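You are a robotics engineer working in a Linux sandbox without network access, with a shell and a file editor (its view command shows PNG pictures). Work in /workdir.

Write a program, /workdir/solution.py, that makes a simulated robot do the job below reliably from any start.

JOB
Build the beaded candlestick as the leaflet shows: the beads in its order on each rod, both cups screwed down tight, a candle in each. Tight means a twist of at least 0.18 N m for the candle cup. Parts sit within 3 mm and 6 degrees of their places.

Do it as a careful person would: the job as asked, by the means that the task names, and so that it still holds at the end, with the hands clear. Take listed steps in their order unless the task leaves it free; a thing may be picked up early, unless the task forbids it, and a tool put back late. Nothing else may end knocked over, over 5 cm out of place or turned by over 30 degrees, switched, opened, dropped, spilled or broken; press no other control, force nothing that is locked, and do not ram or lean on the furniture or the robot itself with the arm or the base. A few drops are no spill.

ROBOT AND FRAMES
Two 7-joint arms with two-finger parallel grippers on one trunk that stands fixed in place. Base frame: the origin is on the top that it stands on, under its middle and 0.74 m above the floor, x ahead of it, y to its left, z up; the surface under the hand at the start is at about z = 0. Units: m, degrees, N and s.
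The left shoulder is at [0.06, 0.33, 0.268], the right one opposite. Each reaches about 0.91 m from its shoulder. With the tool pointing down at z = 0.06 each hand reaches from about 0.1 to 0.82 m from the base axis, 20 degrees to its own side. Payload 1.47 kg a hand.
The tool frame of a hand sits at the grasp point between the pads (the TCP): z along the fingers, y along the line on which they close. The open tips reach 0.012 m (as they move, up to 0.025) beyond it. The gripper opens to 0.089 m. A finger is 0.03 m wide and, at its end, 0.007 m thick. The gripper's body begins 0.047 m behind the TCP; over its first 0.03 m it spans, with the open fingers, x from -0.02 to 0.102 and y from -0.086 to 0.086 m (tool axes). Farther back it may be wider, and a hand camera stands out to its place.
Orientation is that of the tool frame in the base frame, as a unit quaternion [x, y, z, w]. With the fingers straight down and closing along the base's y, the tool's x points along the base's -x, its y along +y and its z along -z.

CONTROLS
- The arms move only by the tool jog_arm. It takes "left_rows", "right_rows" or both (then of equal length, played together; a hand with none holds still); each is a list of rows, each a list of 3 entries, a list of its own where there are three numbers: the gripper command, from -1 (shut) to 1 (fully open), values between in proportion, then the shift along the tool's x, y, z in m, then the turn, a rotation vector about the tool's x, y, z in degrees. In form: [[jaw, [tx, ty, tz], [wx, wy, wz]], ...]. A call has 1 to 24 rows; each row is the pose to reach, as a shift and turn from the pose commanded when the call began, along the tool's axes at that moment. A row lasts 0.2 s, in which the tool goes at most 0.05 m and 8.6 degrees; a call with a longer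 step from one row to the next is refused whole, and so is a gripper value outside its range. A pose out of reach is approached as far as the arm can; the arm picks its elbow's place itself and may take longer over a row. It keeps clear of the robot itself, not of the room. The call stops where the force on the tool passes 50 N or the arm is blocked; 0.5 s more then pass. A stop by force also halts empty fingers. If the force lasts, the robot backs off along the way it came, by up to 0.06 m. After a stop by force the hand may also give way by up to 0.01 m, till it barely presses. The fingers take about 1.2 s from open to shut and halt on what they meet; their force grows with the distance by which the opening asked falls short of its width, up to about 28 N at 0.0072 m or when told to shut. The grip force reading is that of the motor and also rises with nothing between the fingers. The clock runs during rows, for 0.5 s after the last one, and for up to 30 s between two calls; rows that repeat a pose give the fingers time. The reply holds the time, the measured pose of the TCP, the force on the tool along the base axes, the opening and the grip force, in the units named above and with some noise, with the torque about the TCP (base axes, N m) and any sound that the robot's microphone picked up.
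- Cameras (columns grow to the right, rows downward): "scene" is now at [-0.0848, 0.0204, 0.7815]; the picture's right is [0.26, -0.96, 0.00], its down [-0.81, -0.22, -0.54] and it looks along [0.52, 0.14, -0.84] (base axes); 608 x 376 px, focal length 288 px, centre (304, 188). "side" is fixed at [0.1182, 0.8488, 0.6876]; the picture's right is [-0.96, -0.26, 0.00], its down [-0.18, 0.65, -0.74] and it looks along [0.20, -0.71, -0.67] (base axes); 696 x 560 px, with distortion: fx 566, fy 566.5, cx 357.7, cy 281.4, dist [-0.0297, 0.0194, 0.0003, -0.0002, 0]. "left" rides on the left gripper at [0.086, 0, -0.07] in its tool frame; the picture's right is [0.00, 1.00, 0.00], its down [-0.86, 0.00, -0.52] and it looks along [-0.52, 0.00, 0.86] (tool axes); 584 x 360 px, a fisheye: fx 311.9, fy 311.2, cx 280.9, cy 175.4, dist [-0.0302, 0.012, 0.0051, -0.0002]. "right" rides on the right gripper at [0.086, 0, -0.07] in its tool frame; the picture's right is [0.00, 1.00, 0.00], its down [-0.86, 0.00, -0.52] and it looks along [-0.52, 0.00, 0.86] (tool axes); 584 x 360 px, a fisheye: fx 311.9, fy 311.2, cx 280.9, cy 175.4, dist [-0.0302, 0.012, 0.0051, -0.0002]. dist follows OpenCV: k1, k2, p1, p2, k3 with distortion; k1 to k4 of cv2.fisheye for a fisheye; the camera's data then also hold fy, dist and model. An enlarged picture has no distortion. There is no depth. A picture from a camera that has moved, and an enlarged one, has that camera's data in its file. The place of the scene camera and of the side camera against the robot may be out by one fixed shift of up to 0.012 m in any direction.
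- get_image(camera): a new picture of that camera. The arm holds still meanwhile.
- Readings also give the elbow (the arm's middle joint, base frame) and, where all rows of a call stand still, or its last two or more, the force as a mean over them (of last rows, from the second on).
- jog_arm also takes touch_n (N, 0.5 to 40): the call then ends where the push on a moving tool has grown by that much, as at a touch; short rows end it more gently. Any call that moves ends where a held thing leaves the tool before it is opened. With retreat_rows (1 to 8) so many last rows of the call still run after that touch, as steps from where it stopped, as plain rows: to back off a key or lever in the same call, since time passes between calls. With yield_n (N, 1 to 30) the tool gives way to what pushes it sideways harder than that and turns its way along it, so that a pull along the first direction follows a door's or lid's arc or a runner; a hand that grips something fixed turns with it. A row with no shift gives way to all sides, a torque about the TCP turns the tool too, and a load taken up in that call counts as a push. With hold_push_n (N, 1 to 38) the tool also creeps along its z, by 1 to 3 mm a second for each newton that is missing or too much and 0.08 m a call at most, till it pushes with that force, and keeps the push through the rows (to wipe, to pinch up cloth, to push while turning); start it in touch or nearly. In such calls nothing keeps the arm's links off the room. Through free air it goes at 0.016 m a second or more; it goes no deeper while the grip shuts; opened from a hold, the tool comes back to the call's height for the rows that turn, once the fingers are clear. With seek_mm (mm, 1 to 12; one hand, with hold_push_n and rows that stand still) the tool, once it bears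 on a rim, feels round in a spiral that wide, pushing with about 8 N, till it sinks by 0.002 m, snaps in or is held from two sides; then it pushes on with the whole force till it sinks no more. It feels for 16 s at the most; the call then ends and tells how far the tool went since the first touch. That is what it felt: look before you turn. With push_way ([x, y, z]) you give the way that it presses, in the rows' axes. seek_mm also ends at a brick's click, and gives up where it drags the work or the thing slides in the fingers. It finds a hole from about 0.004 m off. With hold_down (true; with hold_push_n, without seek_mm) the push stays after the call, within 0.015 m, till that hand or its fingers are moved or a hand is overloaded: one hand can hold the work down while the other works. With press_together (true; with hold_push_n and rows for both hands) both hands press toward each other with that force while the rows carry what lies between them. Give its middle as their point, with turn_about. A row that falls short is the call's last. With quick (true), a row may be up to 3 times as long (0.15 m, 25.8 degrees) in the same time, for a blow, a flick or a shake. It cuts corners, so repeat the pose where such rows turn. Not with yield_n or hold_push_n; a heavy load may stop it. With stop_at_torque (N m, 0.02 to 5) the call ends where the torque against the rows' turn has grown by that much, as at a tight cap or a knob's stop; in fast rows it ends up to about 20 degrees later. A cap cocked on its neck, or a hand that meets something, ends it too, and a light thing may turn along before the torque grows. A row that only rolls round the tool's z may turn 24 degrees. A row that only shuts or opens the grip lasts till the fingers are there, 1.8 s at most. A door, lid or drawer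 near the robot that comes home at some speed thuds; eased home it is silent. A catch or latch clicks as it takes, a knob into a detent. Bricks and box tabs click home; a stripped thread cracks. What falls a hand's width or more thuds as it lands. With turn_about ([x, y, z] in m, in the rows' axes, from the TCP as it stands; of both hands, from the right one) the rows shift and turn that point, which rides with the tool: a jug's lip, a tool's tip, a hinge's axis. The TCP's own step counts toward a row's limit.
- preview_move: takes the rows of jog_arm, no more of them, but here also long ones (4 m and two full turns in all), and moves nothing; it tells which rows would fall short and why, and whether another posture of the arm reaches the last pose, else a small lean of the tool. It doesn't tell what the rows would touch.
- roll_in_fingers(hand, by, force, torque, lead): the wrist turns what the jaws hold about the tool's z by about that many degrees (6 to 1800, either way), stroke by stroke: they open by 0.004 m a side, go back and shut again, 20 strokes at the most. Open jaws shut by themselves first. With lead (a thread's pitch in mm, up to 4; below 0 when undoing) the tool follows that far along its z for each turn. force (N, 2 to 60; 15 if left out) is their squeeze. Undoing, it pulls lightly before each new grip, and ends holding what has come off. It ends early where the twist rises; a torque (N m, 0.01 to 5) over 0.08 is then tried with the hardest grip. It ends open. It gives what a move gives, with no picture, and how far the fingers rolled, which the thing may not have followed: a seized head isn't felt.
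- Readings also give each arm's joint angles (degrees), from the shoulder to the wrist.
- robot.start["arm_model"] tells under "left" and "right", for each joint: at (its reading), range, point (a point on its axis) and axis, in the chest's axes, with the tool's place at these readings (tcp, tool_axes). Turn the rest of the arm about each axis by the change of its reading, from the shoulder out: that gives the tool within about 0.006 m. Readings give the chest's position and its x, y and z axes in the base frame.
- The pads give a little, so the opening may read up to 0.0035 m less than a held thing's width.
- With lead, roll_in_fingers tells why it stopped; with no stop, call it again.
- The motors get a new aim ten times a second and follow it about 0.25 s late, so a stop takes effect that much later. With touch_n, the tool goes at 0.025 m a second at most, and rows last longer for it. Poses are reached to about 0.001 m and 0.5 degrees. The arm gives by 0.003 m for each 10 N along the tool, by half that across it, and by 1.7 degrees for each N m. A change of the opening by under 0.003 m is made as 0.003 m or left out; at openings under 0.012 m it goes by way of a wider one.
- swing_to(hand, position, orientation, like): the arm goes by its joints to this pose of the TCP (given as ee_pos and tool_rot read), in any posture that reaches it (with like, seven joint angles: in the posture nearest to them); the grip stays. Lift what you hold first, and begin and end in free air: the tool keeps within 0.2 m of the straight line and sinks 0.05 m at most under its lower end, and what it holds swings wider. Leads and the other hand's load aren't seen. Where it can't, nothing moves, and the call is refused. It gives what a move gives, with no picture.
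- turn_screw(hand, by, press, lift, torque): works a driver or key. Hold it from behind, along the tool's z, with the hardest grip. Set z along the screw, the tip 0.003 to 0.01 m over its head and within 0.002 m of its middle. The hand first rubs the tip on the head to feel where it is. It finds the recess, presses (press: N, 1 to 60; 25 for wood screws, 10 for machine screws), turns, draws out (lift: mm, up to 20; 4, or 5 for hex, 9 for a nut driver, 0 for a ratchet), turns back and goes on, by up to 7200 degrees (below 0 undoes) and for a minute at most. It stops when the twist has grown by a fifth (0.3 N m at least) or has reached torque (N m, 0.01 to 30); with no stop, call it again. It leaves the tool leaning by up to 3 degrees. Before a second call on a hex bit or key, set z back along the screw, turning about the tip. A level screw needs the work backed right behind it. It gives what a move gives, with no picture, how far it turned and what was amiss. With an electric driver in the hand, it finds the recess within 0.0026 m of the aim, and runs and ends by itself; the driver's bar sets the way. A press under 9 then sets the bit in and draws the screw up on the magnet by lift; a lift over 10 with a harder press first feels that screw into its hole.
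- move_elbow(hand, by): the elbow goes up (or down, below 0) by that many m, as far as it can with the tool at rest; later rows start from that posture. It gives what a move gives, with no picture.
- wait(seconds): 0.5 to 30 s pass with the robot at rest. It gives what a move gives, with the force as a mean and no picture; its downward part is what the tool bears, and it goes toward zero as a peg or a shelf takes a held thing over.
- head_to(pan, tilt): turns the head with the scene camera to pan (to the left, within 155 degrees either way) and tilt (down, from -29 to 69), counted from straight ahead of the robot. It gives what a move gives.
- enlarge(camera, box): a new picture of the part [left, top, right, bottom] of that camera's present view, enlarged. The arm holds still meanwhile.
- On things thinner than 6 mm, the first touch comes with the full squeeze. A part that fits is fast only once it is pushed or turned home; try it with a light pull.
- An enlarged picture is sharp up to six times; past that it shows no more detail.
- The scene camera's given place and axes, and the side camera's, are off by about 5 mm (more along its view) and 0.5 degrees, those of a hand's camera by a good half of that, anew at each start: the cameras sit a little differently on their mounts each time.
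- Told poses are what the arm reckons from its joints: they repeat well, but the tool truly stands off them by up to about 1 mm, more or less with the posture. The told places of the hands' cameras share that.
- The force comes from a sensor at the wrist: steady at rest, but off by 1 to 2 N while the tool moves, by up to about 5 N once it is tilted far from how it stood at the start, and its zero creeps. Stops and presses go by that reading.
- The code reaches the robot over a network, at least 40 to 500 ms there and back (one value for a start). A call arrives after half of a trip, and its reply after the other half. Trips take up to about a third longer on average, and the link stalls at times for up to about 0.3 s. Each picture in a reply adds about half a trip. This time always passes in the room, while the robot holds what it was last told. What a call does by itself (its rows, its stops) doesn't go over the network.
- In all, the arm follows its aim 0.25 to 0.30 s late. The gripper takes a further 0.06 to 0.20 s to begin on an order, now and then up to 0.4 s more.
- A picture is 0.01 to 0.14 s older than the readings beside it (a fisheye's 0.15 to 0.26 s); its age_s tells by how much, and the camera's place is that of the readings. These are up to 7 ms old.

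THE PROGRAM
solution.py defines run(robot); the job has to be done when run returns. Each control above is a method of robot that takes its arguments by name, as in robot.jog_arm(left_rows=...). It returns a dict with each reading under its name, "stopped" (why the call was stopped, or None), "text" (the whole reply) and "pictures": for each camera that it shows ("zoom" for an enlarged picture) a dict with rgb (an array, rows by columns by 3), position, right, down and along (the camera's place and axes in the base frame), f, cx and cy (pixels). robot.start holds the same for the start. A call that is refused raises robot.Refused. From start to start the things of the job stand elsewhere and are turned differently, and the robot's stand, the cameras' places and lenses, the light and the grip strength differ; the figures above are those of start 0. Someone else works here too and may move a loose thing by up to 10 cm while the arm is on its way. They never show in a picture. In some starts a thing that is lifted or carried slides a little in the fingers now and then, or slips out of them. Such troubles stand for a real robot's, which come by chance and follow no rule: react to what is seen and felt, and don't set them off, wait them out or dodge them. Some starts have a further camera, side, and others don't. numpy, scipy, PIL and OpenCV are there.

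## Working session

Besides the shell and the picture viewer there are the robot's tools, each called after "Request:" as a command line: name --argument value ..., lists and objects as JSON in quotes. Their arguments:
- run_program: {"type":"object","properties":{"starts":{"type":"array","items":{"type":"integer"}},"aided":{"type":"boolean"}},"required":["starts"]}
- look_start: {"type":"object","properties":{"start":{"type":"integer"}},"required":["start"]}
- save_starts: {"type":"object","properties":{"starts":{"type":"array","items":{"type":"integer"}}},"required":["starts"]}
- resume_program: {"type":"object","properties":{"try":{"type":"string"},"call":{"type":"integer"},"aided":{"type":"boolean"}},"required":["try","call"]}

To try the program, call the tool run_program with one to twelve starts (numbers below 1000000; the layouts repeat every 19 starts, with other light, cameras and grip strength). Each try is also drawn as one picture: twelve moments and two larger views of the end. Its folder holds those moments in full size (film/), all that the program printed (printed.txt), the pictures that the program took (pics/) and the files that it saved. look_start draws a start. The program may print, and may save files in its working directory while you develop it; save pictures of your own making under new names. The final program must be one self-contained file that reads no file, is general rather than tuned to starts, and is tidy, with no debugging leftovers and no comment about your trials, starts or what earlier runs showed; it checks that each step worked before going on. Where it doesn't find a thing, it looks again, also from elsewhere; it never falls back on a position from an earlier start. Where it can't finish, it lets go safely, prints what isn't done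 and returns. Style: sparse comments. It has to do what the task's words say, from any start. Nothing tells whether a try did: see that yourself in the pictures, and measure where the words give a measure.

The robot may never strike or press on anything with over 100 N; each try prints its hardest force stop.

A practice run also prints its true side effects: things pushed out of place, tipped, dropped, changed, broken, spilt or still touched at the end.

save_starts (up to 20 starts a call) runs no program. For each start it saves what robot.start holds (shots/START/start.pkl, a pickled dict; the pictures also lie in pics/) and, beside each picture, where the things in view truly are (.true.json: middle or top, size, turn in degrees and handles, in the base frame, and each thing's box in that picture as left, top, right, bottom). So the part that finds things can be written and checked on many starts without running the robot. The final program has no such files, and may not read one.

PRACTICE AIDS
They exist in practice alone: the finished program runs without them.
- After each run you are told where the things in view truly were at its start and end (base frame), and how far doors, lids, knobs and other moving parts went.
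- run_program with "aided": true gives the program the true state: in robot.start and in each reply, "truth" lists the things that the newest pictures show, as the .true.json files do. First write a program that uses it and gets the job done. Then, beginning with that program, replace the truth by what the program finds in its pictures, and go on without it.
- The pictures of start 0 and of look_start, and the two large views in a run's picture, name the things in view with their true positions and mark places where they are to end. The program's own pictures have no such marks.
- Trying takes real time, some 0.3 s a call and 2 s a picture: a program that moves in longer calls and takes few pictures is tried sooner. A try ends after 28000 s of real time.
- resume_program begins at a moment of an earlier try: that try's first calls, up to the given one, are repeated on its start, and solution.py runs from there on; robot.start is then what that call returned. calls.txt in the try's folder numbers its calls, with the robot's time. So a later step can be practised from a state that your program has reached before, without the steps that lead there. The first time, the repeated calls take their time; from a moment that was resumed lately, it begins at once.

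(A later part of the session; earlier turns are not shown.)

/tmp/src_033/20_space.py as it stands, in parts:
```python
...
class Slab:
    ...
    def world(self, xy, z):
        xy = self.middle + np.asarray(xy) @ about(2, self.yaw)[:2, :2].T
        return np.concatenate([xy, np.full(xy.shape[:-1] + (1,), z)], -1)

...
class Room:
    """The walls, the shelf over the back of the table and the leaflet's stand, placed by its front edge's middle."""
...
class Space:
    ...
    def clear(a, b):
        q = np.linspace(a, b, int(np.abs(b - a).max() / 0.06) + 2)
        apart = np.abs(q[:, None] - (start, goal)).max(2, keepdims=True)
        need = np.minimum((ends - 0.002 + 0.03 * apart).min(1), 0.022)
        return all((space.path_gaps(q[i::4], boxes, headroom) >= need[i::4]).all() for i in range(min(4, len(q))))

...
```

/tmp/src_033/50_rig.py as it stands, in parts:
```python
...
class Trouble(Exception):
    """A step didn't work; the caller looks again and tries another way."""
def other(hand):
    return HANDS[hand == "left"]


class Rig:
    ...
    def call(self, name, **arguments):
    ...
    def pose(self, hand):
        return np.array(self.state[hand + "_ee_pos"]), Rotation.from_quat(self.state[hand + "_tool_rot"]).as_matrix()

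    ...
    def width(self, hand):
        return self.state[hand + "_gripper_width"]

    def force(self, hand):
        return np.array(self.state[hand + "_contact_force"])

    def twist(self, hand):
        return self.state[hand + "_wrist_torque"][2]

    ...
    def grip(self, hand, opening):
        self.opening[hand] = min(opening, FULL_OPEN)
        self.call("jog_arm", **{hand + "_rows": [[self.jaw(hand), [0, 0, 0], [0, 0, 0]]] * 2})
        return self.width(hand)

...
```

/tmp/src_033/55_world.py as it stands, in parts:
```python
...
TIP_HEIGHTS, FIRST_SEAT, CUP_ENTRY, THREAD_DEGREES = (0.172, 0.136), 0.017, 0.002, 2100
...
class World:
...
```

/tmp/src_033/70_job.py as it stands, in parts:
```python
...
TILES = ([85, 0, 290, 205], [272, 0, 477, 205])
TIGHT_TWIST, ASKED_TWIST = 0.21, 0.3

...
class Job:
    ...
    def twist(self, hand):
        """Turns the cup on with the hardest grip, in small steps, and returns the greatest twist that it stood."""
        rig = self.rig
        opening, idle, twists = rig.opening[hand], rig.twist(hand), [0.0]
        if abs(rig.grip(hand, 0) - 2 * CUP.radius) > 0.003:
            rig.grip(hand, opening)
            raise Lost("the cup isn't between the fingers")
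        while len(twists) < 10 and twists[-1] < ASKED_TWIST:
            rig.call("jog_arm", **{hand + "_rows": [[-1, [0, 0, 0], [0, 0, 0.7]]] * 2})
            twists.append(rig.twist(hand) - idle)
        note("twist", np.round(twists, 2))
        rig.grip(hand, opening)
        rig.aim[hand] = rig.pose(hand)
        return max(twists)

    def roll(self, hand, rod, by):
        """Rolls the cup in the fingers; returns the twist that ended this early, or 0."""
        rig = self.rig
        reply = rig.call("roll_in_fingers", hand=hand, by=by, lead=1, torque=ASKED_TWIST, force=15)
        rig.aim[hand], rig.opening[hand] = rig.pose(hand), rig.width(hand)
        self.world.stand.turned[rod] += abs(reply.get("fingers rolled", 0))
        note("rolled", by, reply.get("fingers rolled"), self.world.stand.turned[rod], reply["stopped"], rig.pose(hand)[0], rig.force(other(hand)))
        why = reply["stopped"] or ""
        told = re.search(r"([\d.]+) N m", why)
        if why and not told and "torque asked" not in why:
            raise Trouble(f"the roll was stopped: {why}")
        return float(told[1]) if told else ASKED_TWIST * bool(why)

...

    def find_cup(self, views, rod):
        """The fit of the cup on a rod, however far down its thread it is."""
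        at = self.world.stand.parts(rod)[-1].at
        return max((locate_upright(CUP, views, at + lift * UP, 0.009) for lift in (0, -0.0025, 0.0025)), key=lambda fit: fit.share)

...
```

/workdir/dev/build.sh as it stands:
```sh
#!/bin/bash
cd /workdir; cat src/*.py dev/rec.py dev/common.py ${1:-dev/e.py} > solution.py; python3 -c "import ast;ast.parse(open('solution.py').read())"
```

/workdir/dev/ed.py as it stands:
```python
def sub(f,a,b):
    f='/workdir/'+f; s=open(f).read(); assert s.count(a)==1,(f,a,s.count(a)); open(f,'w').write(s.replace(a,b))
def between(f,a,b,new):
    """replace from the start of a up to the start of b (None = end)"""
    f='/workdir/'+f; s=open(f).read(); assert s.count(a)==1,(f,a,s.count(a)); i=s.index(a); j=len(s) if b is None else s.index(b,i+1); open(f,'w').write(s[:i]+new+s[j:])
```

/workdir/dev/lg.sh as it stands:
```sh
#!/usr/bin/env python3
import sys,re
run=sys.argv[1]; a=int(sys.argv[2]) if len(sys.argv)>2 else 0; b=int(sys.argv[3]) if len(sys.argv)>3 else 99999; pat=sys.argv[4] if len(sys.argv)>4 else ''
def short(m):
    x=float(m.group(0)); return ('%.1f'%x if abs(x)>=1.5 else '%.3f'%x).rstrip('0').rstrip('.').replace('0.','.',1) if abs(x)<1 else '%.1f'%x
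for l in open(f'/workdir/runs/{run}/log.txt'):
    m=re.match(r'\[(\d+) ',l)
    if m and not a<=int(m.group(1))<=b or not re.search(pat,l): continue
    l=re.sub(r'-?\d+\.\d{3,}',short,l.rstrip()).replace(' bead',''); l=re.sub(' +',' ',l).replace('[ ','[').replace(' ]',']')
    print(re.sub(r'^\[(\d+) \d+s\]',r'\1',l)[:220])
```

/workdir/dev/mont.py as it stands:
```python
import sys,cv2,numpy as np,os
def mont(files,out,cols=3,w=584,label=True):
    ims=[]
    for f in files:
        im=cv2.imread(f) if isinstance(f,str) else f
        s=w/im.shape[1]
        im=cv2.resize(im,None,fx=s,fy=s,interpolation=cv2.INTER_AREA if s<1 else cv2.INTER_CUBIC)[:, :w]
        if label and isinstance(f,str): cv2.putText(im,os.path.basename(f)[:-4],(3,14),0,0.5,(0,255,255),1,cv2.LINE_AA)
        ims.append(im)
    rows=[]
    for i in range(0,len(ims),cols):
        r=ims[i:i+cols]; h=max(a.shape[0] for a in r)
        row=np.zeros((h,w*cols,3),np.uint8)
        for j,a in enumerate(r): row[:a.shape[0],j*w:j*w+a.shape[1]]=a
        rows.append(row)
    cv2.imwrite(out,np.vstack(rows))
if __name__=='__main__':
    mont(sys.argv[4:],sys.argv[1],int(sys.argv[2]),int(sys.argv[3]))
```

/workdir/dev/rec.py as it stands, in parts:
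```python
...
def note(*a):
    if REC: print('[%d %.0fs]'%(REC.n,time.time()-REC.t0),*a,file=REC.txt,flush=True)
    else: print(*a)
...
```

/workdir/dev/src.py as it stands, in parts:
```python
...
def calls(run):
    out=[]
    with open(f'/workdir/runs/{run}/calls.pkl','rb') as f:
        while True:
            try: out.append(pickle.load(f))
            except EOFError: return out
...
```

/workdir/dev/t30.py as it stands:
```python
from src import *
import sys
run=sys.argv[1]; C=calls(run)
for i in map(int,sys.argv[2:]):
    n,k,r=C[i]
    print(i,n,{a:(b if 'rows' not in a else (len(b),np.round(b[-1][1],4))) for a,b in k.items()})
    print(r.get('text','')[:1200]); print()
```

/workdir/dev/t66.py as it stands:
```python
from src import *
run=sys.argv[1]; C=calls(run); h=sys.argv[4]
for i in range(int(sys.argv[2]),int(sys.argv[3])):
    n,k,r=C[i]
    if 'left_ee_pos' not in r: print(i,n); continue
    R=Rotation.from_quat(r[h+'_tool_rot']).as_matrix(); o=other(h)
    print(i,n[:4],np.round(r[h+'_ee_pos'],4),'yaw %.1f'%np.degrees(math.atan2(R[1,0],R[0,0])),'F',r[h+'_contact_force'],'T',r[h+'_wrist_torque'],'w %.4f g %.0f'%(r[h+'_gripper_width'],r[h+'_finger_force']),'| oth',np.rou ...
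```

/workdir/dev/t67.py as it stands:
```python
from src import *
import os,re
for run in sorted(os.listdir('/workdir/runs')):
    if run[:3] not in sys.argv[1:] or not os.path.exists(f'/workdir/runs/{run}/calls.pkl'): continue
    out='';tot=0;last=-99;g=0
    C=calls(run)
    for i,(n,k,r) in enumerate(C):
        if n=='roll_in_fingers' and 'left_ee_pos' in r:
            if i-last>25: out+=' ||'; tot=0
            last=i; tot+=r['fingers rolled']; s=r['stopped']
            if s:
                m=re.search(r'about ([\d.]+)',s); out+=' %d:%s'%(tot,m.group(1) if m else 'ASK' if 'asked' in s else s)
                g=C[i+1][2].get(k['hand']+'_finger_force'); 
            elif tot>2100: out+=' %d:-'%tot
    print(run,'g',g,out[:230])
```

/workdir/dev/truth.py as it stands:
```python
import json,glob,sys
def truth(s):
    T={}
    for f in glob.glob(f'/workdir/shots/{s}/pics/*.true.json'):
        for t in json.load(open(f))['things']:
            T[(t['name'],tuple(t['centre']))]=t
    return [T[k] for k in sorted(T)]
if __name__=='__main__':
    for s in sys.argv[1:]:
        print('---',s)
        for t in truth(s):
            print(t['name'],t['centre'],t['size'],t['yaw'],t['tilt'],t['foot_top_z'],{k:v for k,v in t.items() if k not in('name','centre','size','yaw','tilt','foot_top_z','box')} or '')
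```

View /workdir/runs/033_start43/film.png

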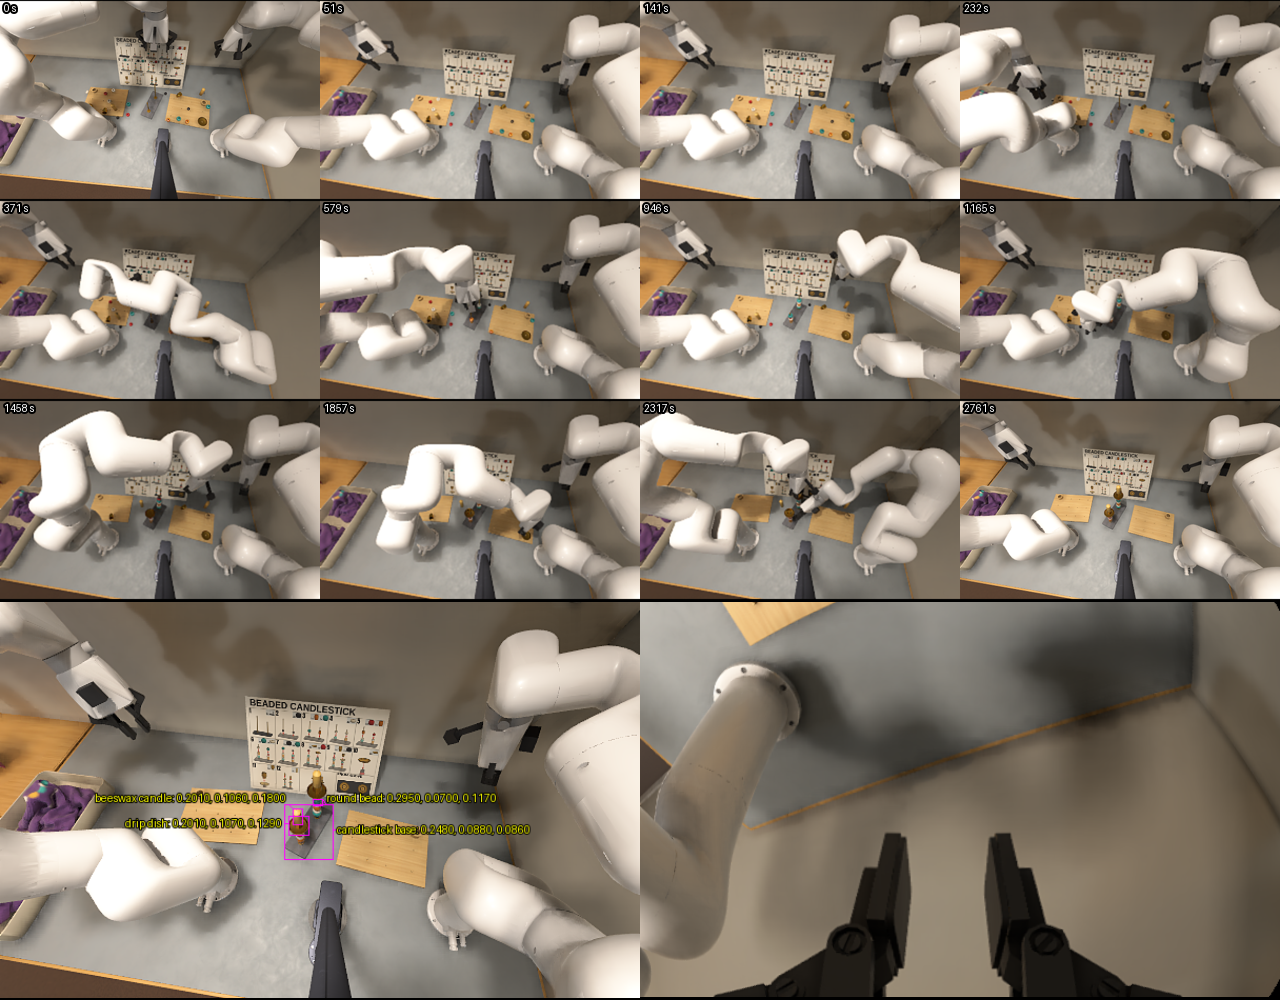

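```bash
cd /workdir/dev && export OMP_NUM_THREADS=1 OPENBLAS_NUM_THREADS=1; python3 t67.py 033; python3 t30.py 033_start43 631 | cut -c1-900;  python3 t30.py 033_start44 655 | cut -c1-900; python3 t30.py 033_start44 576 | cut -c1-900; python3 t66.py 033_start43 628 656 left | cut -c1-190; python3 - <<'E'
from src import *
for run in ('033_start43','033_start44','033_start42','033_start38','031_start43'):
    C=calls(run); t=0
    for i,(n,k,r) in enumerate(C):
        if n=='roll_in_fingers': print(run,i,k['hand'],k['by'],r['fingers rolled'],'dt %.1f'%(r['t']-t),r['stopped'], r[k['hand']+'_joint angles'][6])
        t=r.get('t',t)
E
```

```text
033_start38 g 26.5  || 2191:ASK || 2205:ASK
033_start39 g 27.5  || 2161:ASK || 2140:ASK
033_start41 g 28.1  || 2181:ASK || 2191:ASK
033_start42 g 23.7  || 2160:ASK || 2300:ASK
033_start43 g 0  || 2400:- 2700:- || 2400:- 2420:- 2440:- 2460:- 2480:- 2500:- 2520:- 2540:- ||
033_start44 g 24.8  || 2149:ASK || 2326:-
033_start45 g 28.2  || 2192:ASK || 2207:ASK
033_start46 g 27.8  || 2194:ASK || 2203:ASK
033_start47 g 27.7  || 2183:ASK || 2160:ASK
631 roll_in_fingers {'hand': 'left', 'by': 800.0, 'lead': 1, 'torque': 0.3, 'force': 15}
t: 1703.8
left_ee_pos: [0.1982, 0.1034, 0.1716]
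left_tool_rot: [-0.334, 0.943, -0.002, 0.004]
left_contact_force: [0.2, 0.6, -1.2]
left_mean force: [0.14, 0.61, -1.1]
left_wrist_torque: [-0.11, 0.01, 0.01]
left_gripper_width: 0.0409
left_finger_force: 0.0
left_joint angles: [87.7, -44.1, -27.6, 159.6, -21.8, 62.4, -63.6]
left_elbow: [0.0783, 0.501, 0.5111]
right_ee_pos: [0.246, 0.0492, 0.0347]
right_tool_rot: [-0.302, 0.836, 0.432, -0.153]
right_contact_force: [-0.9, 1.9, 15.0]
right_mean force: [-0.97, 1.87, 14.99]
right_still pressing with: 15
right_wrist_torque: [-0.09, -0.03, 0.06]
right_gripper_width: 0.0
right_finger_force: 16.2
right_joint angles: [-10.1, 32.5, 52.8, 139.9, 57.9, 35.0, 125.6]
right_elbow: [0.2489, -0.321, 0.4981]
chest position: [0.0002, 0.0001, 0.2681]
chest axes: [[1.0, 0.0, 0.0001], [0.0, 1.0, 0.0], [-0.0001, 0.0, 1.0]]
head pan, tilt: [8.0, 59.9]
fingers rolled: 800.0
strokes: 6

655 roll_in_fingers {'hand': 'left', 'by': 800.0, 'lead': 1, 'torque': 0.3, 'force': 15}
t: 1743.0
left_ee_pos: [0.2533, 0.2007, 0.2104]
left_tool_rot: [-0.564, 0.826, 0.004, 0.0]
left_contact_force: [-0.6, 0.2, 0.4]
left_mean force: [-0.37, -0.1, 0.47]
left_wrist_torque: [-0.08, -0.07, 0.0]
left_gripper_width: 0.0407
left_finger_force: 0.0
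left_joint angles: [59.9, -53.6, -21.5, 158.4, -17.9, 74.5, -59.6]
left_elbow: [-0.0271, 0.5189, 0.4811]
right_ee_pos: [0.2548, 0.1445, 0.0364]
right_tool_rot: [0.857, 0.366, -0.14, -0.333]
right_contact_force: [-0.3, -0.8, 14.7]
right_mean force: [-0.28, -0.57, 14.61]
right_still pressing with: 15
right_wrist_torque: [0.04, 0.21, 0.02]
right_gripper_width: 0.0
right_finger_force: 19.5
right_joint angles: [18.6, 33.2, 38.6, 123.4, 44.2, 32.9, -33.1]
right_elbow: [0.2339, -0.2369, 0.4909]
chest position: [-0.0002, 0.0, 0.268]
chest axes: [[1.0, 0.0, 0.0001], [0.0, 1.0, 0.0001], [-0.0001, -0.0001, 1.0]]
head pan, tilt: [8.0, 60.0]
fingers rolled: 800.0
strokes: 6

576 roll_in_fingers {'hand': 'left', 'by': 800.0, 'lead': 1, 'torque': 0.3, 'force': 15}
t: 1412.2
left_ee_pos: [0.1827, 0.1261, 0.1732]
left_tool_rot: [-0.331, 0.944, -0.004, 0.002]
left_contact_force: [-0.4, -0.6, 0.7]
left_mean force: [-0.52, -0.64, 0.6]
left_wrist_torque: [0.04, -0.04, 0.03]
left_gripper_width: 0.0407
left_finger_force: 0.1
left_joint angles: [82.3, -50.7, -22.2, 163.6, -18.9, 65.7, -65.5]
left_elbow: [0.053, 0.527, 0.4909]
right_ee_pos: [0.2492, 0.1403, 0.0366]
right_tool_rot: [0.733, 0.578, -0.22, -0.284]
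right_contact_force: [0.4, -0.5, 14.3]
right_mean force: [0.4, -0.55, 14.34]
right_still pressing with: 15
right_wrist_torque: [-0.14, 0.22, 0.06]
right_gripper_width: 0.0
right_finger_force: 19.8
right_joint angles: [27.8, 39.9, 29.3, 106.1, 23.9, 57.7, -39.0]
right_elbow: [0.2449, -0.2031, 0.4629]
chest position: [-0.0002, 0.0, 0.268]
chest axes: [[1.0, 0.0, 0.0001], [0.0, 1.0, 0.0001], [-0.0001, -0.0001, 1.0]]
head pan, tilt: [8.0, 60.0]
fingers rolled: 800.0
strokes: 6

628 enlarge
629 jog_ [0.199  0.1025 0.1747] yaw -59.8 F [0.5, 0.5, -1.1] T [-0.08, 0.07, 0.02] w 0.0383 g 0 | oth [0.2458 0.0478 0.0349] [-0.9, -3.3, 16.4]
630 roll [0.1986 0.1031 0.1737] yaw 119.5 F [0.6, 0.6, -0.9] T [-0.09, 0.08, 0.02] w 0.0409 g 0 | oth [0.2462 0.0486 0.0347] [0.2, -0.1, 15.0]
631 roll [0.1982 0.1034 0.1716] yaw -141.0 F [0.2, 0.6, -1.2] T [-0.11, 0.01, 0.01] w 0.0409 g 0 | oth [0.246  0.0492 0.0347] [-0.9, 1.9, 15.0]
632 roll [0.199  0.1043 0.1712] yaw -120.7 F [0.1, 0.5, -1.5] T [-0.08, 0.0, 0.02] w 0.0403 g 0 | oth [0.246  0.0491 0.0347] [-0.3, 2.5, 14.9]
633 jog_ [0.199  0.1043 0.1712] yaw -120.7 F [0.2, 0.4, -1.5] T [-0.08, 0.02, 0.03] w 0.0272 g 20 | oth [0.246  0.0491 0.0347] [-0.4, 2.5, 14.8]
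634 jog_ [0.1992 0.1044 0.1712] yaw -121.3 F [0.7, 0.6, -1.3] T [-0.08, 0.07, 0.09] w 0.0272 g 20 | oth [0.246  0.0491 0.0347] [-0.4, 2.6, 14.7]
635 jog_ [0.1991 0.1045 0.1712] yaw -122.1 F [0.9, 0.5, -1.5] T [-0.05, 0.07, 0.08] w 0.0268 g 20 | oth [0.246  0.0491 0.0347] [-0.4, 2.4, 14.8]
636 jog_ [0.1992 0.1046 0.1712] yaw -122.9 F [0.5, 0.7, -1.3] T [-0.08, 0.03, 0.06] w 0.0268 g 20 | oth [0.246  0.0491 0.0347] [-0.5, 2.4, 14.6]
637 jog_ [0.1991 0.1045 0.1712] yaw -123.3 F [3.5, 0.9, -1.3] T [-0.09, 0.03, 0.07] w 0.0268 g 20 | oth [0.2459 0.0491 0.0347] [-0.5, 2.4, 14.7]
638 jog_ [0.1992 0.1045 0.1712] yaw -124.3 F [0.9, 0.9, -1.5] T [-0.09, 0.05, 0.06] w 0.0268 g 20 | oth [0.2459 0.0491 0.0347] [-0.5, 2.4, 14.7]
639 jog_ [0.1992 0.1045 0.1712] yaw -124.8 F [0.6, 0.8, -1.3] T [-0.1, 0.07, 0.05] w 0.0268 g 20 | oth [0.2459 0.0491 0.0347] [-0.3, 2.3, 14.7]
640 jog_ [0.1992 0.1044 0.1712] yaw -125.7 F [0.7, 0.4, -1.3] T [-0.08, 0.06, 0.03] w 0.0268 g 20 | oth [0.2459 0.0491 0.0347] [-0.3, 2.4, 14.8]
641 jog_ [0.1992 0.1044 0.1712] yaw -126.3 F [0.7, 0.5, -1.4] T [-0.09, 0.08, 0.02] w 0.0268 g 20 | oth [0.2459 0.0491 0.0347] [-0.6, 2.5, 14.6]
642 jog_ [0.1992 0.1044 0.1712] yaw -126.9 F [0.5, 0.5, -1.6] T [-0.1, 0.05, 0.02] w 0.0268 g 19 | oth [0.2459 0.0491 0.0347] [-0.6, 2.4, 14.8]
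643 jog_ [0.1992 0.1044 0.1712] yaw -126.9 F [0.3, 0.7, -1.5] T [-0.11, 0.03, 0.02] w 0.0400 g 0 | oth [0.2459 0.0491 0.0347] [-0.5, 2.4, 14.7]
644 roll [0.2004 0.1044 0.1722] yaw 172.3 F [0.4, 0.6, -1.6] T [-0.09, 0.04, 0.02] w 0.0412 g 0 | oth [0.2459 0.049  0.0347] [-0.6, 2.1, 14.8]
645 jog_ [0.2004 0.1044 0.1722] yaw 172.3 F [0.3, 0.9, -1.3] T [-0.1, 0.03, 0.01] w 0.0268 g 20 | oth [0.2459 0.049  0.0347] [-0.5, 2.0, 14.9]
646 jog_ [0.2004 0.1044 0.1722] yaw 171.6 F [0.3, 0.5, -1.5] T [-0.08, 0.02, 0.02] w 0.0268 g 21 | oth [0.2459 0.0489 0.0347] [-0.6, 2.1, 15.0]
647 jog_ [0.2004 0.1043 0.1722] yaw 170.9 F [0.3, 0.4, -1.7] T [-0.07, 0.04, 0.03] w 0.0265 g 20 | oth [0.2459 0.0489 0.0347] [-0.5, 2.0, 14.8]
648 jog_ [0.2004 0.1043 0.1722] yaw 170.2 F [0.4, 0.3, -1.6] T [-0.05, 0.03, 0.01] w 0.0265 g 20 | oth [0.2459 0.0489 0.0347] [-0.4, 2.0, 14.9]
649 jog_ [0.2004 0.1043 0.1722] yaw 169.7 F [0.5, 0.4, -1.8] T [-0.09, 0.06, 0.12] w 0.0265 g 20 | oth [0.2459 0.0489 0.0347] [-0.6, 2.1, 14.9]
650 jog_ [0.2004 0.1043 0.1722] yaw 168.9 F [0.6, 0.1, -1.9] T [-0.05, 0.06, 0.16] w 0.0265 g 19 | oth [0.2459 0.0489 0.0347] [-0.5, 1.9, 14.8]
651 jog_ [0.2005 0.1043 0.1722] yaw 168.3 F [0.4, 0.1, -1.9] T [-0.04, 0.02, 0.16] w 0.0265 g 20 | oth [0.2459 0.0489 0.0347] [-0.5, 2.1, 14.8]
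652 jog_ [0.2005 0.1042 0.1722] yaw 167.5 F [0.6, 0.2, -1.7] T [-0.06, 0.05, 0.18] w 0.0265 g 20 | oth [0.2459 0.0489 0.0347] [-0.6, 1.8, 14.9]
653 jog_ [0.2006 0.1042 0.1722] yaw 167.3 F [0.5, 0.1, -1.8] T [-0.05, 0.05, 0.23] w 0.0265 g 20 | oth [0.2459 0.0489 0.0347] [-0.6, 1.8, 14.9]
654 jog_ [0.2006 0.1042 0.1722] yaw 166.3 F [0.6, 0.2, -1.8] T [-0.06, 0.02, 0.2] w 0.0265 g 20 | oth [0.2459 0.0489 0.0347] [-0.7, 1.8, 14.8]
655 jog_ [0.2006 0.1042 0.1722] yaw 165.9 F [0.2, 0.4, -1.8] T [-0.07, 0.02, 0.03] w 0.0409 g 0 | oth [0.2459 0.0489 0.0347] [-0.5, 1.9, 14.9]
033_start43 630 left 900 900.0 dt 53.4 None -153.9
033_start43 631 left 800.0 800.0 dt 60.6 None -63.6
033_start43 632 left 700.0 700.0 dt 54.4 None -44.9
033_start43 644 left 300 300.0 dt 32.5 None -117.0
033_start43 793 left 900 900.0 dt 55.0 None -174.4
033_start43 794 left 800.0 800.0 dt 62.5 None -80.7
033_start43 795 left 700.0 700.0 dt 54.8 None -62.7
033_start43 807 left 20 20.0 dt 5.6 None -88.6
033_start43 819 left 20 20.0 dt 5.5 None -115.0
033_start43 831 left 20 20.0 dt 6.1 None -142.0
033_start43 843 left 20 20.0 dt 5.8 None -167.8
033_start43 855 left 20 20.0 dt 6.6 None -175.3
033_start43 867 left 20 20.0 dt 13.1 None -147.5
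033_start43 879 left 20 20.0 dt 5.8 None -172.6
033_start43 916 left 20 20.0 dt 5.5 None -76.9
033_start43 928 left 20 20.0 dt 5.9 None -103.1
033_start44 575 left 900 900.0 dt 53.6 None -153.0
033_start44 576 left 800.0 800.0 dt 60.4 None -65.5
033_start44 577 left 700.0 449.0 dt 38.9 the twist at the wrist rose to the torque asked for -112.8
033_start44 654 left 900 900.0 dt 53.6 None -144.5
033_start44 655 left 800.0 800.0 dt 60.6 None -59.6
033_start44 656 left 700.0 626.0 dt 69.5 None -153.7
033_start42 574 left 900 900.0 dt 52.4 None -141.8
033_start42 575 left 800.0 800.0 dt 60.4 None -55.5
033_start42 576 left 700.0 460.0 dt 38.0 the twist at the wrist rose to the torque asked for -109.4
033_start42 680 right 900 900.0 dt 62.3 None 7.7
033_start42 681 right 800.0 800.0 dt 51.7 None 85.4
033_start42 682 right 700.0 600.0 dt 51.0 the twist at the wrist rose to the torque asked for 145.5
033_start38 470 left 900 900.0 dt 63.2 None 4.9
033_start38 471 left 800.0 800.0 dt 52.9 None -75.8
033_start38 472 left 700.0 491.0 dt 47.6 the twist at the wrist rose to the torque asked for 10.0
033_start38 614 left 900 900.0 dt 55.1 None -173.1
033_start38 615 left 800.0 800.0 dt 63.0 None -80.6
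033_start38 616 left 700.0 505.0 dt 48.5 the twist at the wrist rose to the torque asked for -63.9
031_start43 634 left 1080 1080.0 dt 64.8 None -154.3
031_start43 635 left 1080 940.0 dt 61.9 None -175.4
031_start43 636 left 1080 140.0 dt 26.8 it turns too hard, or the strokes slip, at about 0.28 N m -159.6
031_start43 656 left 1080 866.0 dt 78.0 None -159.0
031_start43 657 left 1080 760.0 dt 60.7 None -175.4
031_start43 658 left 1080 478.0 dt 62.1 None -141.0
031_start43 685 left 1080 880.0 dt 72.1 None -175.2
031_start43 710 left 1080 384.0 dt 32.6 it turns too hard, or the strokes slip, at about 0.25 N m -164.1
031_start43 796 left 1080 810.0 dt 79.5 it turns too hard, or the strokes slip, at about 0.29 N m -153.3
031_start43 842 left 1080 820.0 dt 62.2 None -175.4
031_start43 866 left 1080 761.0 dt 65.8 None -175.3
031_start43 932 left 1080 940.0 dt 62.6 None -175.3
031_start43 956 left 1080 870.0 dt 60.8 None -175.4
031_start43 985 left 1080 990.0 dt 60.4 None -175.5
031_start43 1050 left 1080 850.0 dt 71.2 None -176.1
031_start43 1075 left 1080 586.0 dt 75.5 None -154.4
```

```bash
cd /workdir && cat > dev/e_roll.py <<'E'

def _run(robot):
    job=Job(robot); rig=job.rig; hand='left'
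    job.world=World(Room(-0.5,0.7,(0.4,0.1,0)))
    r=rig.call("roll_in_fingers",hand=hand,by=700,lead=1,torque=0.3,force=60)
    rig.aim[hand], rig.opening[hand] = rig.pose(hand), rig.width(hand)
    print('roll',r['fingers rolled'],r['stopped'],[l for l in r['text'].split('\n') if 'hear' in l],rig.pose(hand)[0],rig.pose('right')[0])
    print('twist',job.twist(hand))
    for k in range(3):
        r=rig.call("roll_in_fingers",hand=hand,by=30,lead=1,torque=0.22,force=60)
        rig.aim[hand], rig.opening[hand] = rig.pose(hand), rig.width(hand)
        print('short',r['fingers rolled'],r['stopped'],rig.pose(hand)[0])
    rig.grip(hand,0)
    for k in range(3):
        r=rig.call("jog_arm",left_rows=[[-1,[0,0,0],[0,0,3*i]] for i in range(1,11)],stop_at_torque=0.2)
        R=rig.pose(hand)[1]
        print('jog',r['stopped'],rig.twist(hand),np.degrees(math.atan2(R[1,0],R[0,0])))
E
dev/build.sh dev/e_roll.py; grep -n " 63[0-3]\b" runs/033_start43/calls.txt | head -5; sed -n 629,634p runs/033_start43/calls.txt | cut -c1-150
```

```text
254:254 630.4 s jog_arm
255:255 633.4 s jog_arm
629 1589.8 s jog_arm
630 1643.2 s roll_in_fingers
631 1703.8 s roll_in_fingers
632 1758.2 s roll_in_fingers
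633 1759.8 s jog_arm
634 1761.0 s jog_arm
```

Request:
resume_program --try "033_start43" --call 631

```text
start 43: the program ran to its end; ended at 1824 s after 19 calls; force stops 0; side effects: candles cup short is still touched; candles base is still touched; picture: runs/034_start43/film.png
truly, at the start (base frame, m): candlestick base middle [0.245, 0.08, 0.086], turned 161.0 degrees; spacer bead middle [0.141, 0.278, 0.01], turned 73.0 degrees; round bead middle [0.161, -0.087, 0.021], turned -46.0 degrees; disc bead middle [0.243, 0.354, 0.015], turned -64.0 degrees; barrel bead middle [0.145, -0.136, 0.023], turned -38.0 degrees; disc bead middle [0.298, 0.517, 0.011], turned 93.0 degrees; round bead middle [0.254, -0.268, 0.021], turned -67.0 degrees; small bead middle [0.293, 0.389, 0.019], turned 106.0 degrees; spacer bead middle [0.332, 0.001, 0.006], turned -70.0 degrees; drip dish middle [0.187, 0.468, 0.014], turned -90.0 degrees; beeswax candle middle [0.192, 0.302, 0.047], turned -26.0 degrees; spacer bead middle [0.139, 0.403, 0.01], turned -76.0 degrees; barrel bead middle [0.147, -0.026, 0.023], turned 93.0 degrees; disc bead middle [0.322, 0.346, 0.015], turned -28.0 degrees; small bead middle [0.164, 0.221, 0.01], turned 8.0 degrees; round bead middle [0.232, 0.229, 0.012], turned 167.0 degrees
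truly, at the end (base frame, m): candlestick base middle [0.246, 0.086, 0.086], turned 158.0 degrees; spacer bead middle [0.292, 0.067, 0.154], turned -4.0 degrees; round bead middle [0.293, 0.068, 0.041], turned 88.0 degrees; disc bead middle [0.292, 0.068, 0.099], turned -75.0 degrees; barrel bead middle [0.2, 0.104, 0.043], turned -22.0 degrees; disc bead middle [0.2, 0.104, 0.063], turned -162.0 degrees; round bead middle [0.293, 0.067, 0.117], turned 71.0 degrees; small bead middle [0.199, 0.105, 0.078], turned 51.0 degrees; spacer bead middle [0.2, 0.105, 0.118], turned -79.0 degrees; drip dish middle [0.199, 0.105, 0.129], turned -155.0 degrees; beeswax candle middle [0.301, 0.18, 0.038], turned 21.0 degrees; spacer bead middle [0.2, 0.104, 0.023], turned -164.0 degrees; barrel bead middle [0.293, 0.068, 0.079], turned 75.0 degrees; disc bead middle [0.293, 0.068, 0.059], turned -33.0 degrees; small bead middle [0.292, 0.067, 0.138], turned -33.0 degrees; round bead middle [0.2, 0.104, 0.1], turned -167.0 degrees
roll 700.0 None [] [0.1992 0.1047 0.1711] [0.246  0.0491 0.0347]
twist 0.060000000000000005
short 1.0 the twist at the wrist rose to the torque asked for [0.1995 0.1046 0.1713]
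short 0.0 the twist at the wrist rose to the torque asked for [0.1994 0.1044 0.1713]
short 30.0 None [0.1992 0.1042 0.1711]
jog stopped in row 2 (left hand): the torque grew by the amount asked; the commanded pose is now the measured one 0.01 -164.71312284631662
jog stopped in row 3 (left hand): the torque grew by the amount asked; the commanded pose is now the measured one 0.01 -165.75089872134208
jog stopped in row 2 (left hand): the torque grew by the amount asked; the commanded pose is now the measured one 0.01 -166.4474111843733
calls 19 t 1823.5 real 299
```

```bash
cd /workdir && cat > dev/e_roll.py <<'E'

def _run(robot):
    job=Job(robot); rig=job.rig; hand='left'
    job.world=World(Room(-0.5,0.7,(0.4,0.1,0)))
    def roll(by,tq,f):
        r=rig.call("roll_in_fingers",hand=hand,by=by,lead=1,torque=tq,force=f)
        rig.aim[hand], rig.opening[hand] = rig.pose(hand), rig.width(hand)
        print('roll',by,tq,f,'->',r['fingers rolled'],r['stopped'],'t',r['t'])
    roll(700,0.23,15)
    for tq in (0.23,0.23,0.26,0.26,0.3,0.2,0.2,0.2,0.2): roll(20,tq,60)
    print('twist',job.twist(hand))
E
dev/build.sh dev/e_roll.py
```

```text
(no output)
```

Request:
resume_program --try "033_start43" --call 631

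```text
start 43: the program ran to its end; ended at 1877 s after 21 calls; force stops 0; side effects: candles base is still touched; picture: runs/035_start43/film.png
truly, at the start (base frame, m): candlestick base middle [0.245, 0.08, 0.086], turned 161.0 degrees; spacer bead middle [0.141, 0.278, 0.01], turned 73.0 degrees; round bead middle [0.161, -0.087, 0.021], turned -46.0 degrees; disc bead middle [0.243, 0.354, 0.015], turned -64.0 degrees; barrel bead middle [0.145, -0.136, 0.023], turned -38.0 degrees; disc bead middle [0.298, 0.517, 0.011], turned 93.0 degrees; round bead middle [0.254, -0.268, 0.021], turned -67.0 degrees; small bead middle [0.293, 0.389, 0.019], turned 106.0 degrees; spacer bead middle [0.332, 0.001, 0.006], turned -70.0 degrees; drip dish middle [0.187, 0.468, 0.014], turned -90.0 degrees; beeswax candle middle [0.192, 0.302, 0.047], turned -26.0 degrees; spacer bead middle [0.139, 0.403, 0.01], turned -76.0 degrees; barrel bead middle [0.147, -0.026, 0.023], turned 93.0 degrees; disc bead middle [0.322, 0.346, 0.015], turned -28.0 degrees; small bead middle [0.164, 0.221, 0.01], turned 8.0 degrees; round bead middle [0.232, 0.229, 0.012], turned 167.0 degrees
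truly, at the end (base frame, m): candlestick base middle [0.246, 0.086, 0.086], turned 158.0 degrees; round bead middle [0.293, 0.068, 0.041], turned 88.0 degrees; disc bead middle [0.292, 0.068, 0.099], turned -75.0 degrees; barrel bead middle [0.2, 0.104, 0.043], turned -22.0 degrees; disc bead middle [0.2, 0.104, 0.063], turned -163.0 degrees; round bead middle [0.293, 0.067, 0.117], turned 71.0 degrees; small bead middle [0.2, 0.105, 0.078], turned 51.0 degrees; spacer bead middle [0.2, 0.105, 0.118], turned -79.0 degrees; drip dish middle [0.2, 0.105, 0.129], turned -156.0 degrees; beeswax candle middle [0.301, 0.18, 0.038], turned 21.0 degrees; spacer bead middle [0.2, 0.104, 0.023], turned -164.0 degrees; barrel bead middle [0.293, 0.068, 0.079], turned 75.0 degrees; disc bead middle [0.293, 0.068, 0.059], turned -33.0 degrees; round bead middle [0.2, 0.104, 0.1], turned -168.0 degrees; spacer bead middle [0.293, 0.067, 0.023], turned 53.0 degrees; drip dish middle [0.157, -0.227, 0.014], turned -97.0 degrees
roll 700 0.23 15 -> 629.0 the twist at the wrist rose to the torque asked for t 1778.0
roll 20 0.23 60 -> 1.0 the twist at the wrist rose to the torque asked for t 1791.2
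roll 20 0.23 60 -> 20.0 None t 1797.6
roll 20 0.26 60 -> 20.0 None t 1803.2
roll 20 0.26 60 -> 20.0 None t 1809.2
roll 20 0.3 60 -> 20.0 None t 1815.6
roll 20 0.2 60 -> 1.0 the twist at the wrist rose to the torque asked for t 1829.3
roll 20 0.2 60 -> 1.0 the twist at the wrist rose to the torque asked for t 1842.7
roll 20 0.2 60 -> 20.0 None t 1849.1
roll 20 0.2 60 -> 1.0 the twist at the wrist rose to the torque asked for t 1862.7
twist 0.23
calls 21 t 1876.8 real 380
```

```bash
cd /workdir && python3 - <<'E'
import sys; sys.path.insert(0,'dev')
from ed import *
between('src/70_job.py','    def roll(self, hand, rod, by):','    def find_cup','''    def roll(self, hand, rod, by, torque, squeeze):
        """Rolls the cup in the fingers; returns the twist that ended this early, or 0."""
        rig = self.rig
        reply = rig.call("roll_in_fingers", hand=hand, by=by, lead=1, torque=torque, force=squeeze)
        rig.aim[hand], rig.opening[hand] = rig.pose(hand), rig.width(hand)
        self.world.stand.turned[rod] += abs(reply.get("fingers rolled", 0))
        note("rolled", by, reply.get("fingers rolled"), self.world.stand.turned[rod], reply["stopped"], rig.pose(hand)[0], rig.force(other(hand)))
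        why = reply["stopped"] or ""
        told = re.search(r"([\\d.]+) N m", why)
        if why and not told and "torque asked" not in why:
            raise Trouble(f"the roll was stopped: {why}")
        return float(told[1]) if told else torque * bool(why)

    def screw(self, hand, rod):
        """Rolls the cup down its thread till it is tight."""
        stand, rolled = self.world.stand, 0.0
        for _ in range(10):
            to_go = THREAD_DEGREES - stand.turned[rod]
            if rolled and to_go > 400:
                raise Trouble("the cup was stopped short of its seat")
            felt = self.twist(hand) if rolled or to_go < 0 else 0.0
            if max(rolled, felt) >= TIGHT_TWIST and felt > 0.05:
                stand.tight[rod] = True
                stand.tried.clear()
                return
            # A long roll that begins against resistance may not stop, so the seat has to come well within one.
            if rolled or felt > 0.05:
                rolled = self.roll(hand, rod, 20, TIGHT_TWIST, 60)
            else:
                rolled = self.roll(hand, rod, min(to_go - 400, 900) if to_go > 600 else max(to_go, 0) + 300, SEATING_TWIST, 15)
        raise Trouble("the cup didn't get tight")

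''')
sub('src/70_job.py','TIGHT_TWIST, ASKED_TWIST = 0.21, 0.3','TIGHT_TWIST, SEATING_TWIST, MOST_TWIST = 0.21, 0.26, 0.3')
sub('src/70_job.py','twists[-1] < ASKED_TWIST','twists[-1] < MOST_TWIST')
E
dev/lg.sh 033_start42 612 640; dev/lg.sh 033_start44 705 730;  dev/lg.sh 033_start47 700 740; dev/lg.sh 033_start45 520 575;  dev/lg.sh 033_start44 0 9999 thud
```

```text
613 held across 0.2 along -0.0 turn 6 0.63 vs 0.30
613 aim hold [-8.5 .476 19.3] [.171 -.097 -.981] 0.63 mouth [.198 .068 .172] [2.5 1.9 -.349] 0.54
616 enter True [-.2 .107 1.7] [-0.4 0.2 1.4]
617 lean [0. 0.3 0.3]
620 enter True [-.99 .146 1.1] [-0.7 0.3 0.8]
621 lean [-0.4 -0.1 -0.2]
623 TROUBLE the dish didn't go on
627 held across 0.3 along -0.0 turn 6 0.61 vs 0.34
627 aim hold [-8.4 .507 19.3] [.169 -.098 -.981] 0.61 mouth [.198 .068 .172] [.046 .114 .504] 0.60
629 held across 0.3 along 0.0 turn 6 0.58 vs 0.35
629 aim hold [-8.5 .545 19.3] [.17 -.098 -.981] 0.58 mouth [.198 .068 .172] [.265 .214 .207] 0.58
632 enter False [.111 -.036 7.6] [0.1 -0.1 0.4]
633 lower False [0.37 -.175 11.1] [-0.2 0.1 0.4] fall .001
637 confirm [.735 -.123 -.75] 0.64 1.00
637 grasp cup left at [.368 .389 .023] [-.065 -.963 .26] cost 0.45 z [.038 .571 -0.82] True
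705 grip .021 [-0.2 -0.1 0.1]
713 held across 0.6 along -0.7 turn 0 0.66 vs 0.66
713 aim hold [-6.1 .101 24.0] [.985 -0 -.171] 0.66 mouth [.255 .201 .183] [1.7 3.0 .028] 0.53
715 held across 0.6 along -0.3 turn 0 0.58 vs 0.58
715 aim hold [-6.3 .024 24.3] [.986 -.001 -.167] 0.58 mouth [.254 .201 .183] [.766 2.4 .136] 0.63
716 TROUBLE the candle can't be lowered as it is held
720 held across 0.6 along -0.1 turn 1 0.62 vs 0.62
720 aim hold [-6.5 .029 24.4] [.987 -.001 -.164] 0.62 mouth [.255 .201 .182] [.703 .488 -0.22] 0.65
722 held across 0.6 along -0.0 turn 1 0.63 vs 0.63
722 aim hold [-6.5 -.019 24.5] [.987 -.003 -.163] 0.63 mouth [.256 .201 .182] [2.1 .205 -.412] 0.57
725 enter True [-.224 -.434 2.5] [0.3 0. 1.2]
726 lean [1. 1.5 5.9]
729 enter False [1.2 -.512 8.5] [-1.8 0.5 -0.3]
730 lower False [1.2 -.812 18.8] [-2. 0.8 0.2] fall .001
705 seen candle [.438 -.146 .01] [1. -.001 -.004] d [-.825 -.326 -1.1] edges 0.77 colour 0.95
707 down [-.091 -.111 -.323] [-0.5 0.3 -0.3] hold [.002 -0. .016] [1. -0. -0.]
708 grip .02 [-0.4 0.1 0.3]
709 TROUBLE the candle can't go on as it is held
526 seen dish [.19 -.229 .013] [0. 0. 1.] d [-.436 -.522 -.541] edges 0.67 colour 0.51
528 TROUBLE no clear line for the hand
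528 grasp dish left at [.191 -.228 .014] [0. 0. 1.] cost 1.41 z [0. 0. -1.] True
535 seen dish [.191 -.229 .013] [0. 0. 1.] d [-.048 -1.1 -.585] edges 0.74 colour 0.95
537 down [-.03 -.149 -.111] [0.4 0.6 0.3] hold [0. 0. .019] [0. 0. -1.]
538 grip .053 [0.2 0.7 0.5]
543 held across -0.3 along 0.1 turn 0 0.49 vs 0.49
543 aim hold [-.309 -.006 18.8] [-.002 .007 -1.] 0.49 mouth [.284 .155 .172] [.756 .365 -.229] 0.42
545 held across -0.2 along -0.1 turn 0 0.42 vs 0.42
545 aim hold [-.18 -.069 18.8] [-.001 .005 -1.] 0.42 mouth [.283 .155 .172] [.324 .324 -.12] 0.48
548 enter False [-.211 -.146 8.1] [0.3 -0.4 0.1]
549 lower False [-.247 -.377 11.1] [0.4 0.2 0.2] fall .001
553 confirm [-.262 .186 -1.1] 0.54 1.00
553 grasp cup left at [.276 .532 .023] [.065 -.97 .233] cost 1.78 z [.751 -.149 -.643] False
560 seen cup [.276 .531 .022] [.068 -.955 .29] d [-.125 -.626 -.612] edges 0.74 colour 0.95
562 down [.412 -.135 .024] [0.8 0.5 -0.5] hold [-.008 0. .016] [.382 .924 .003]
563 grip .04 [0.5 0.6 0.]
570 TROUBLE a cup was moved to get at it
73 TEXT heard: thud
```

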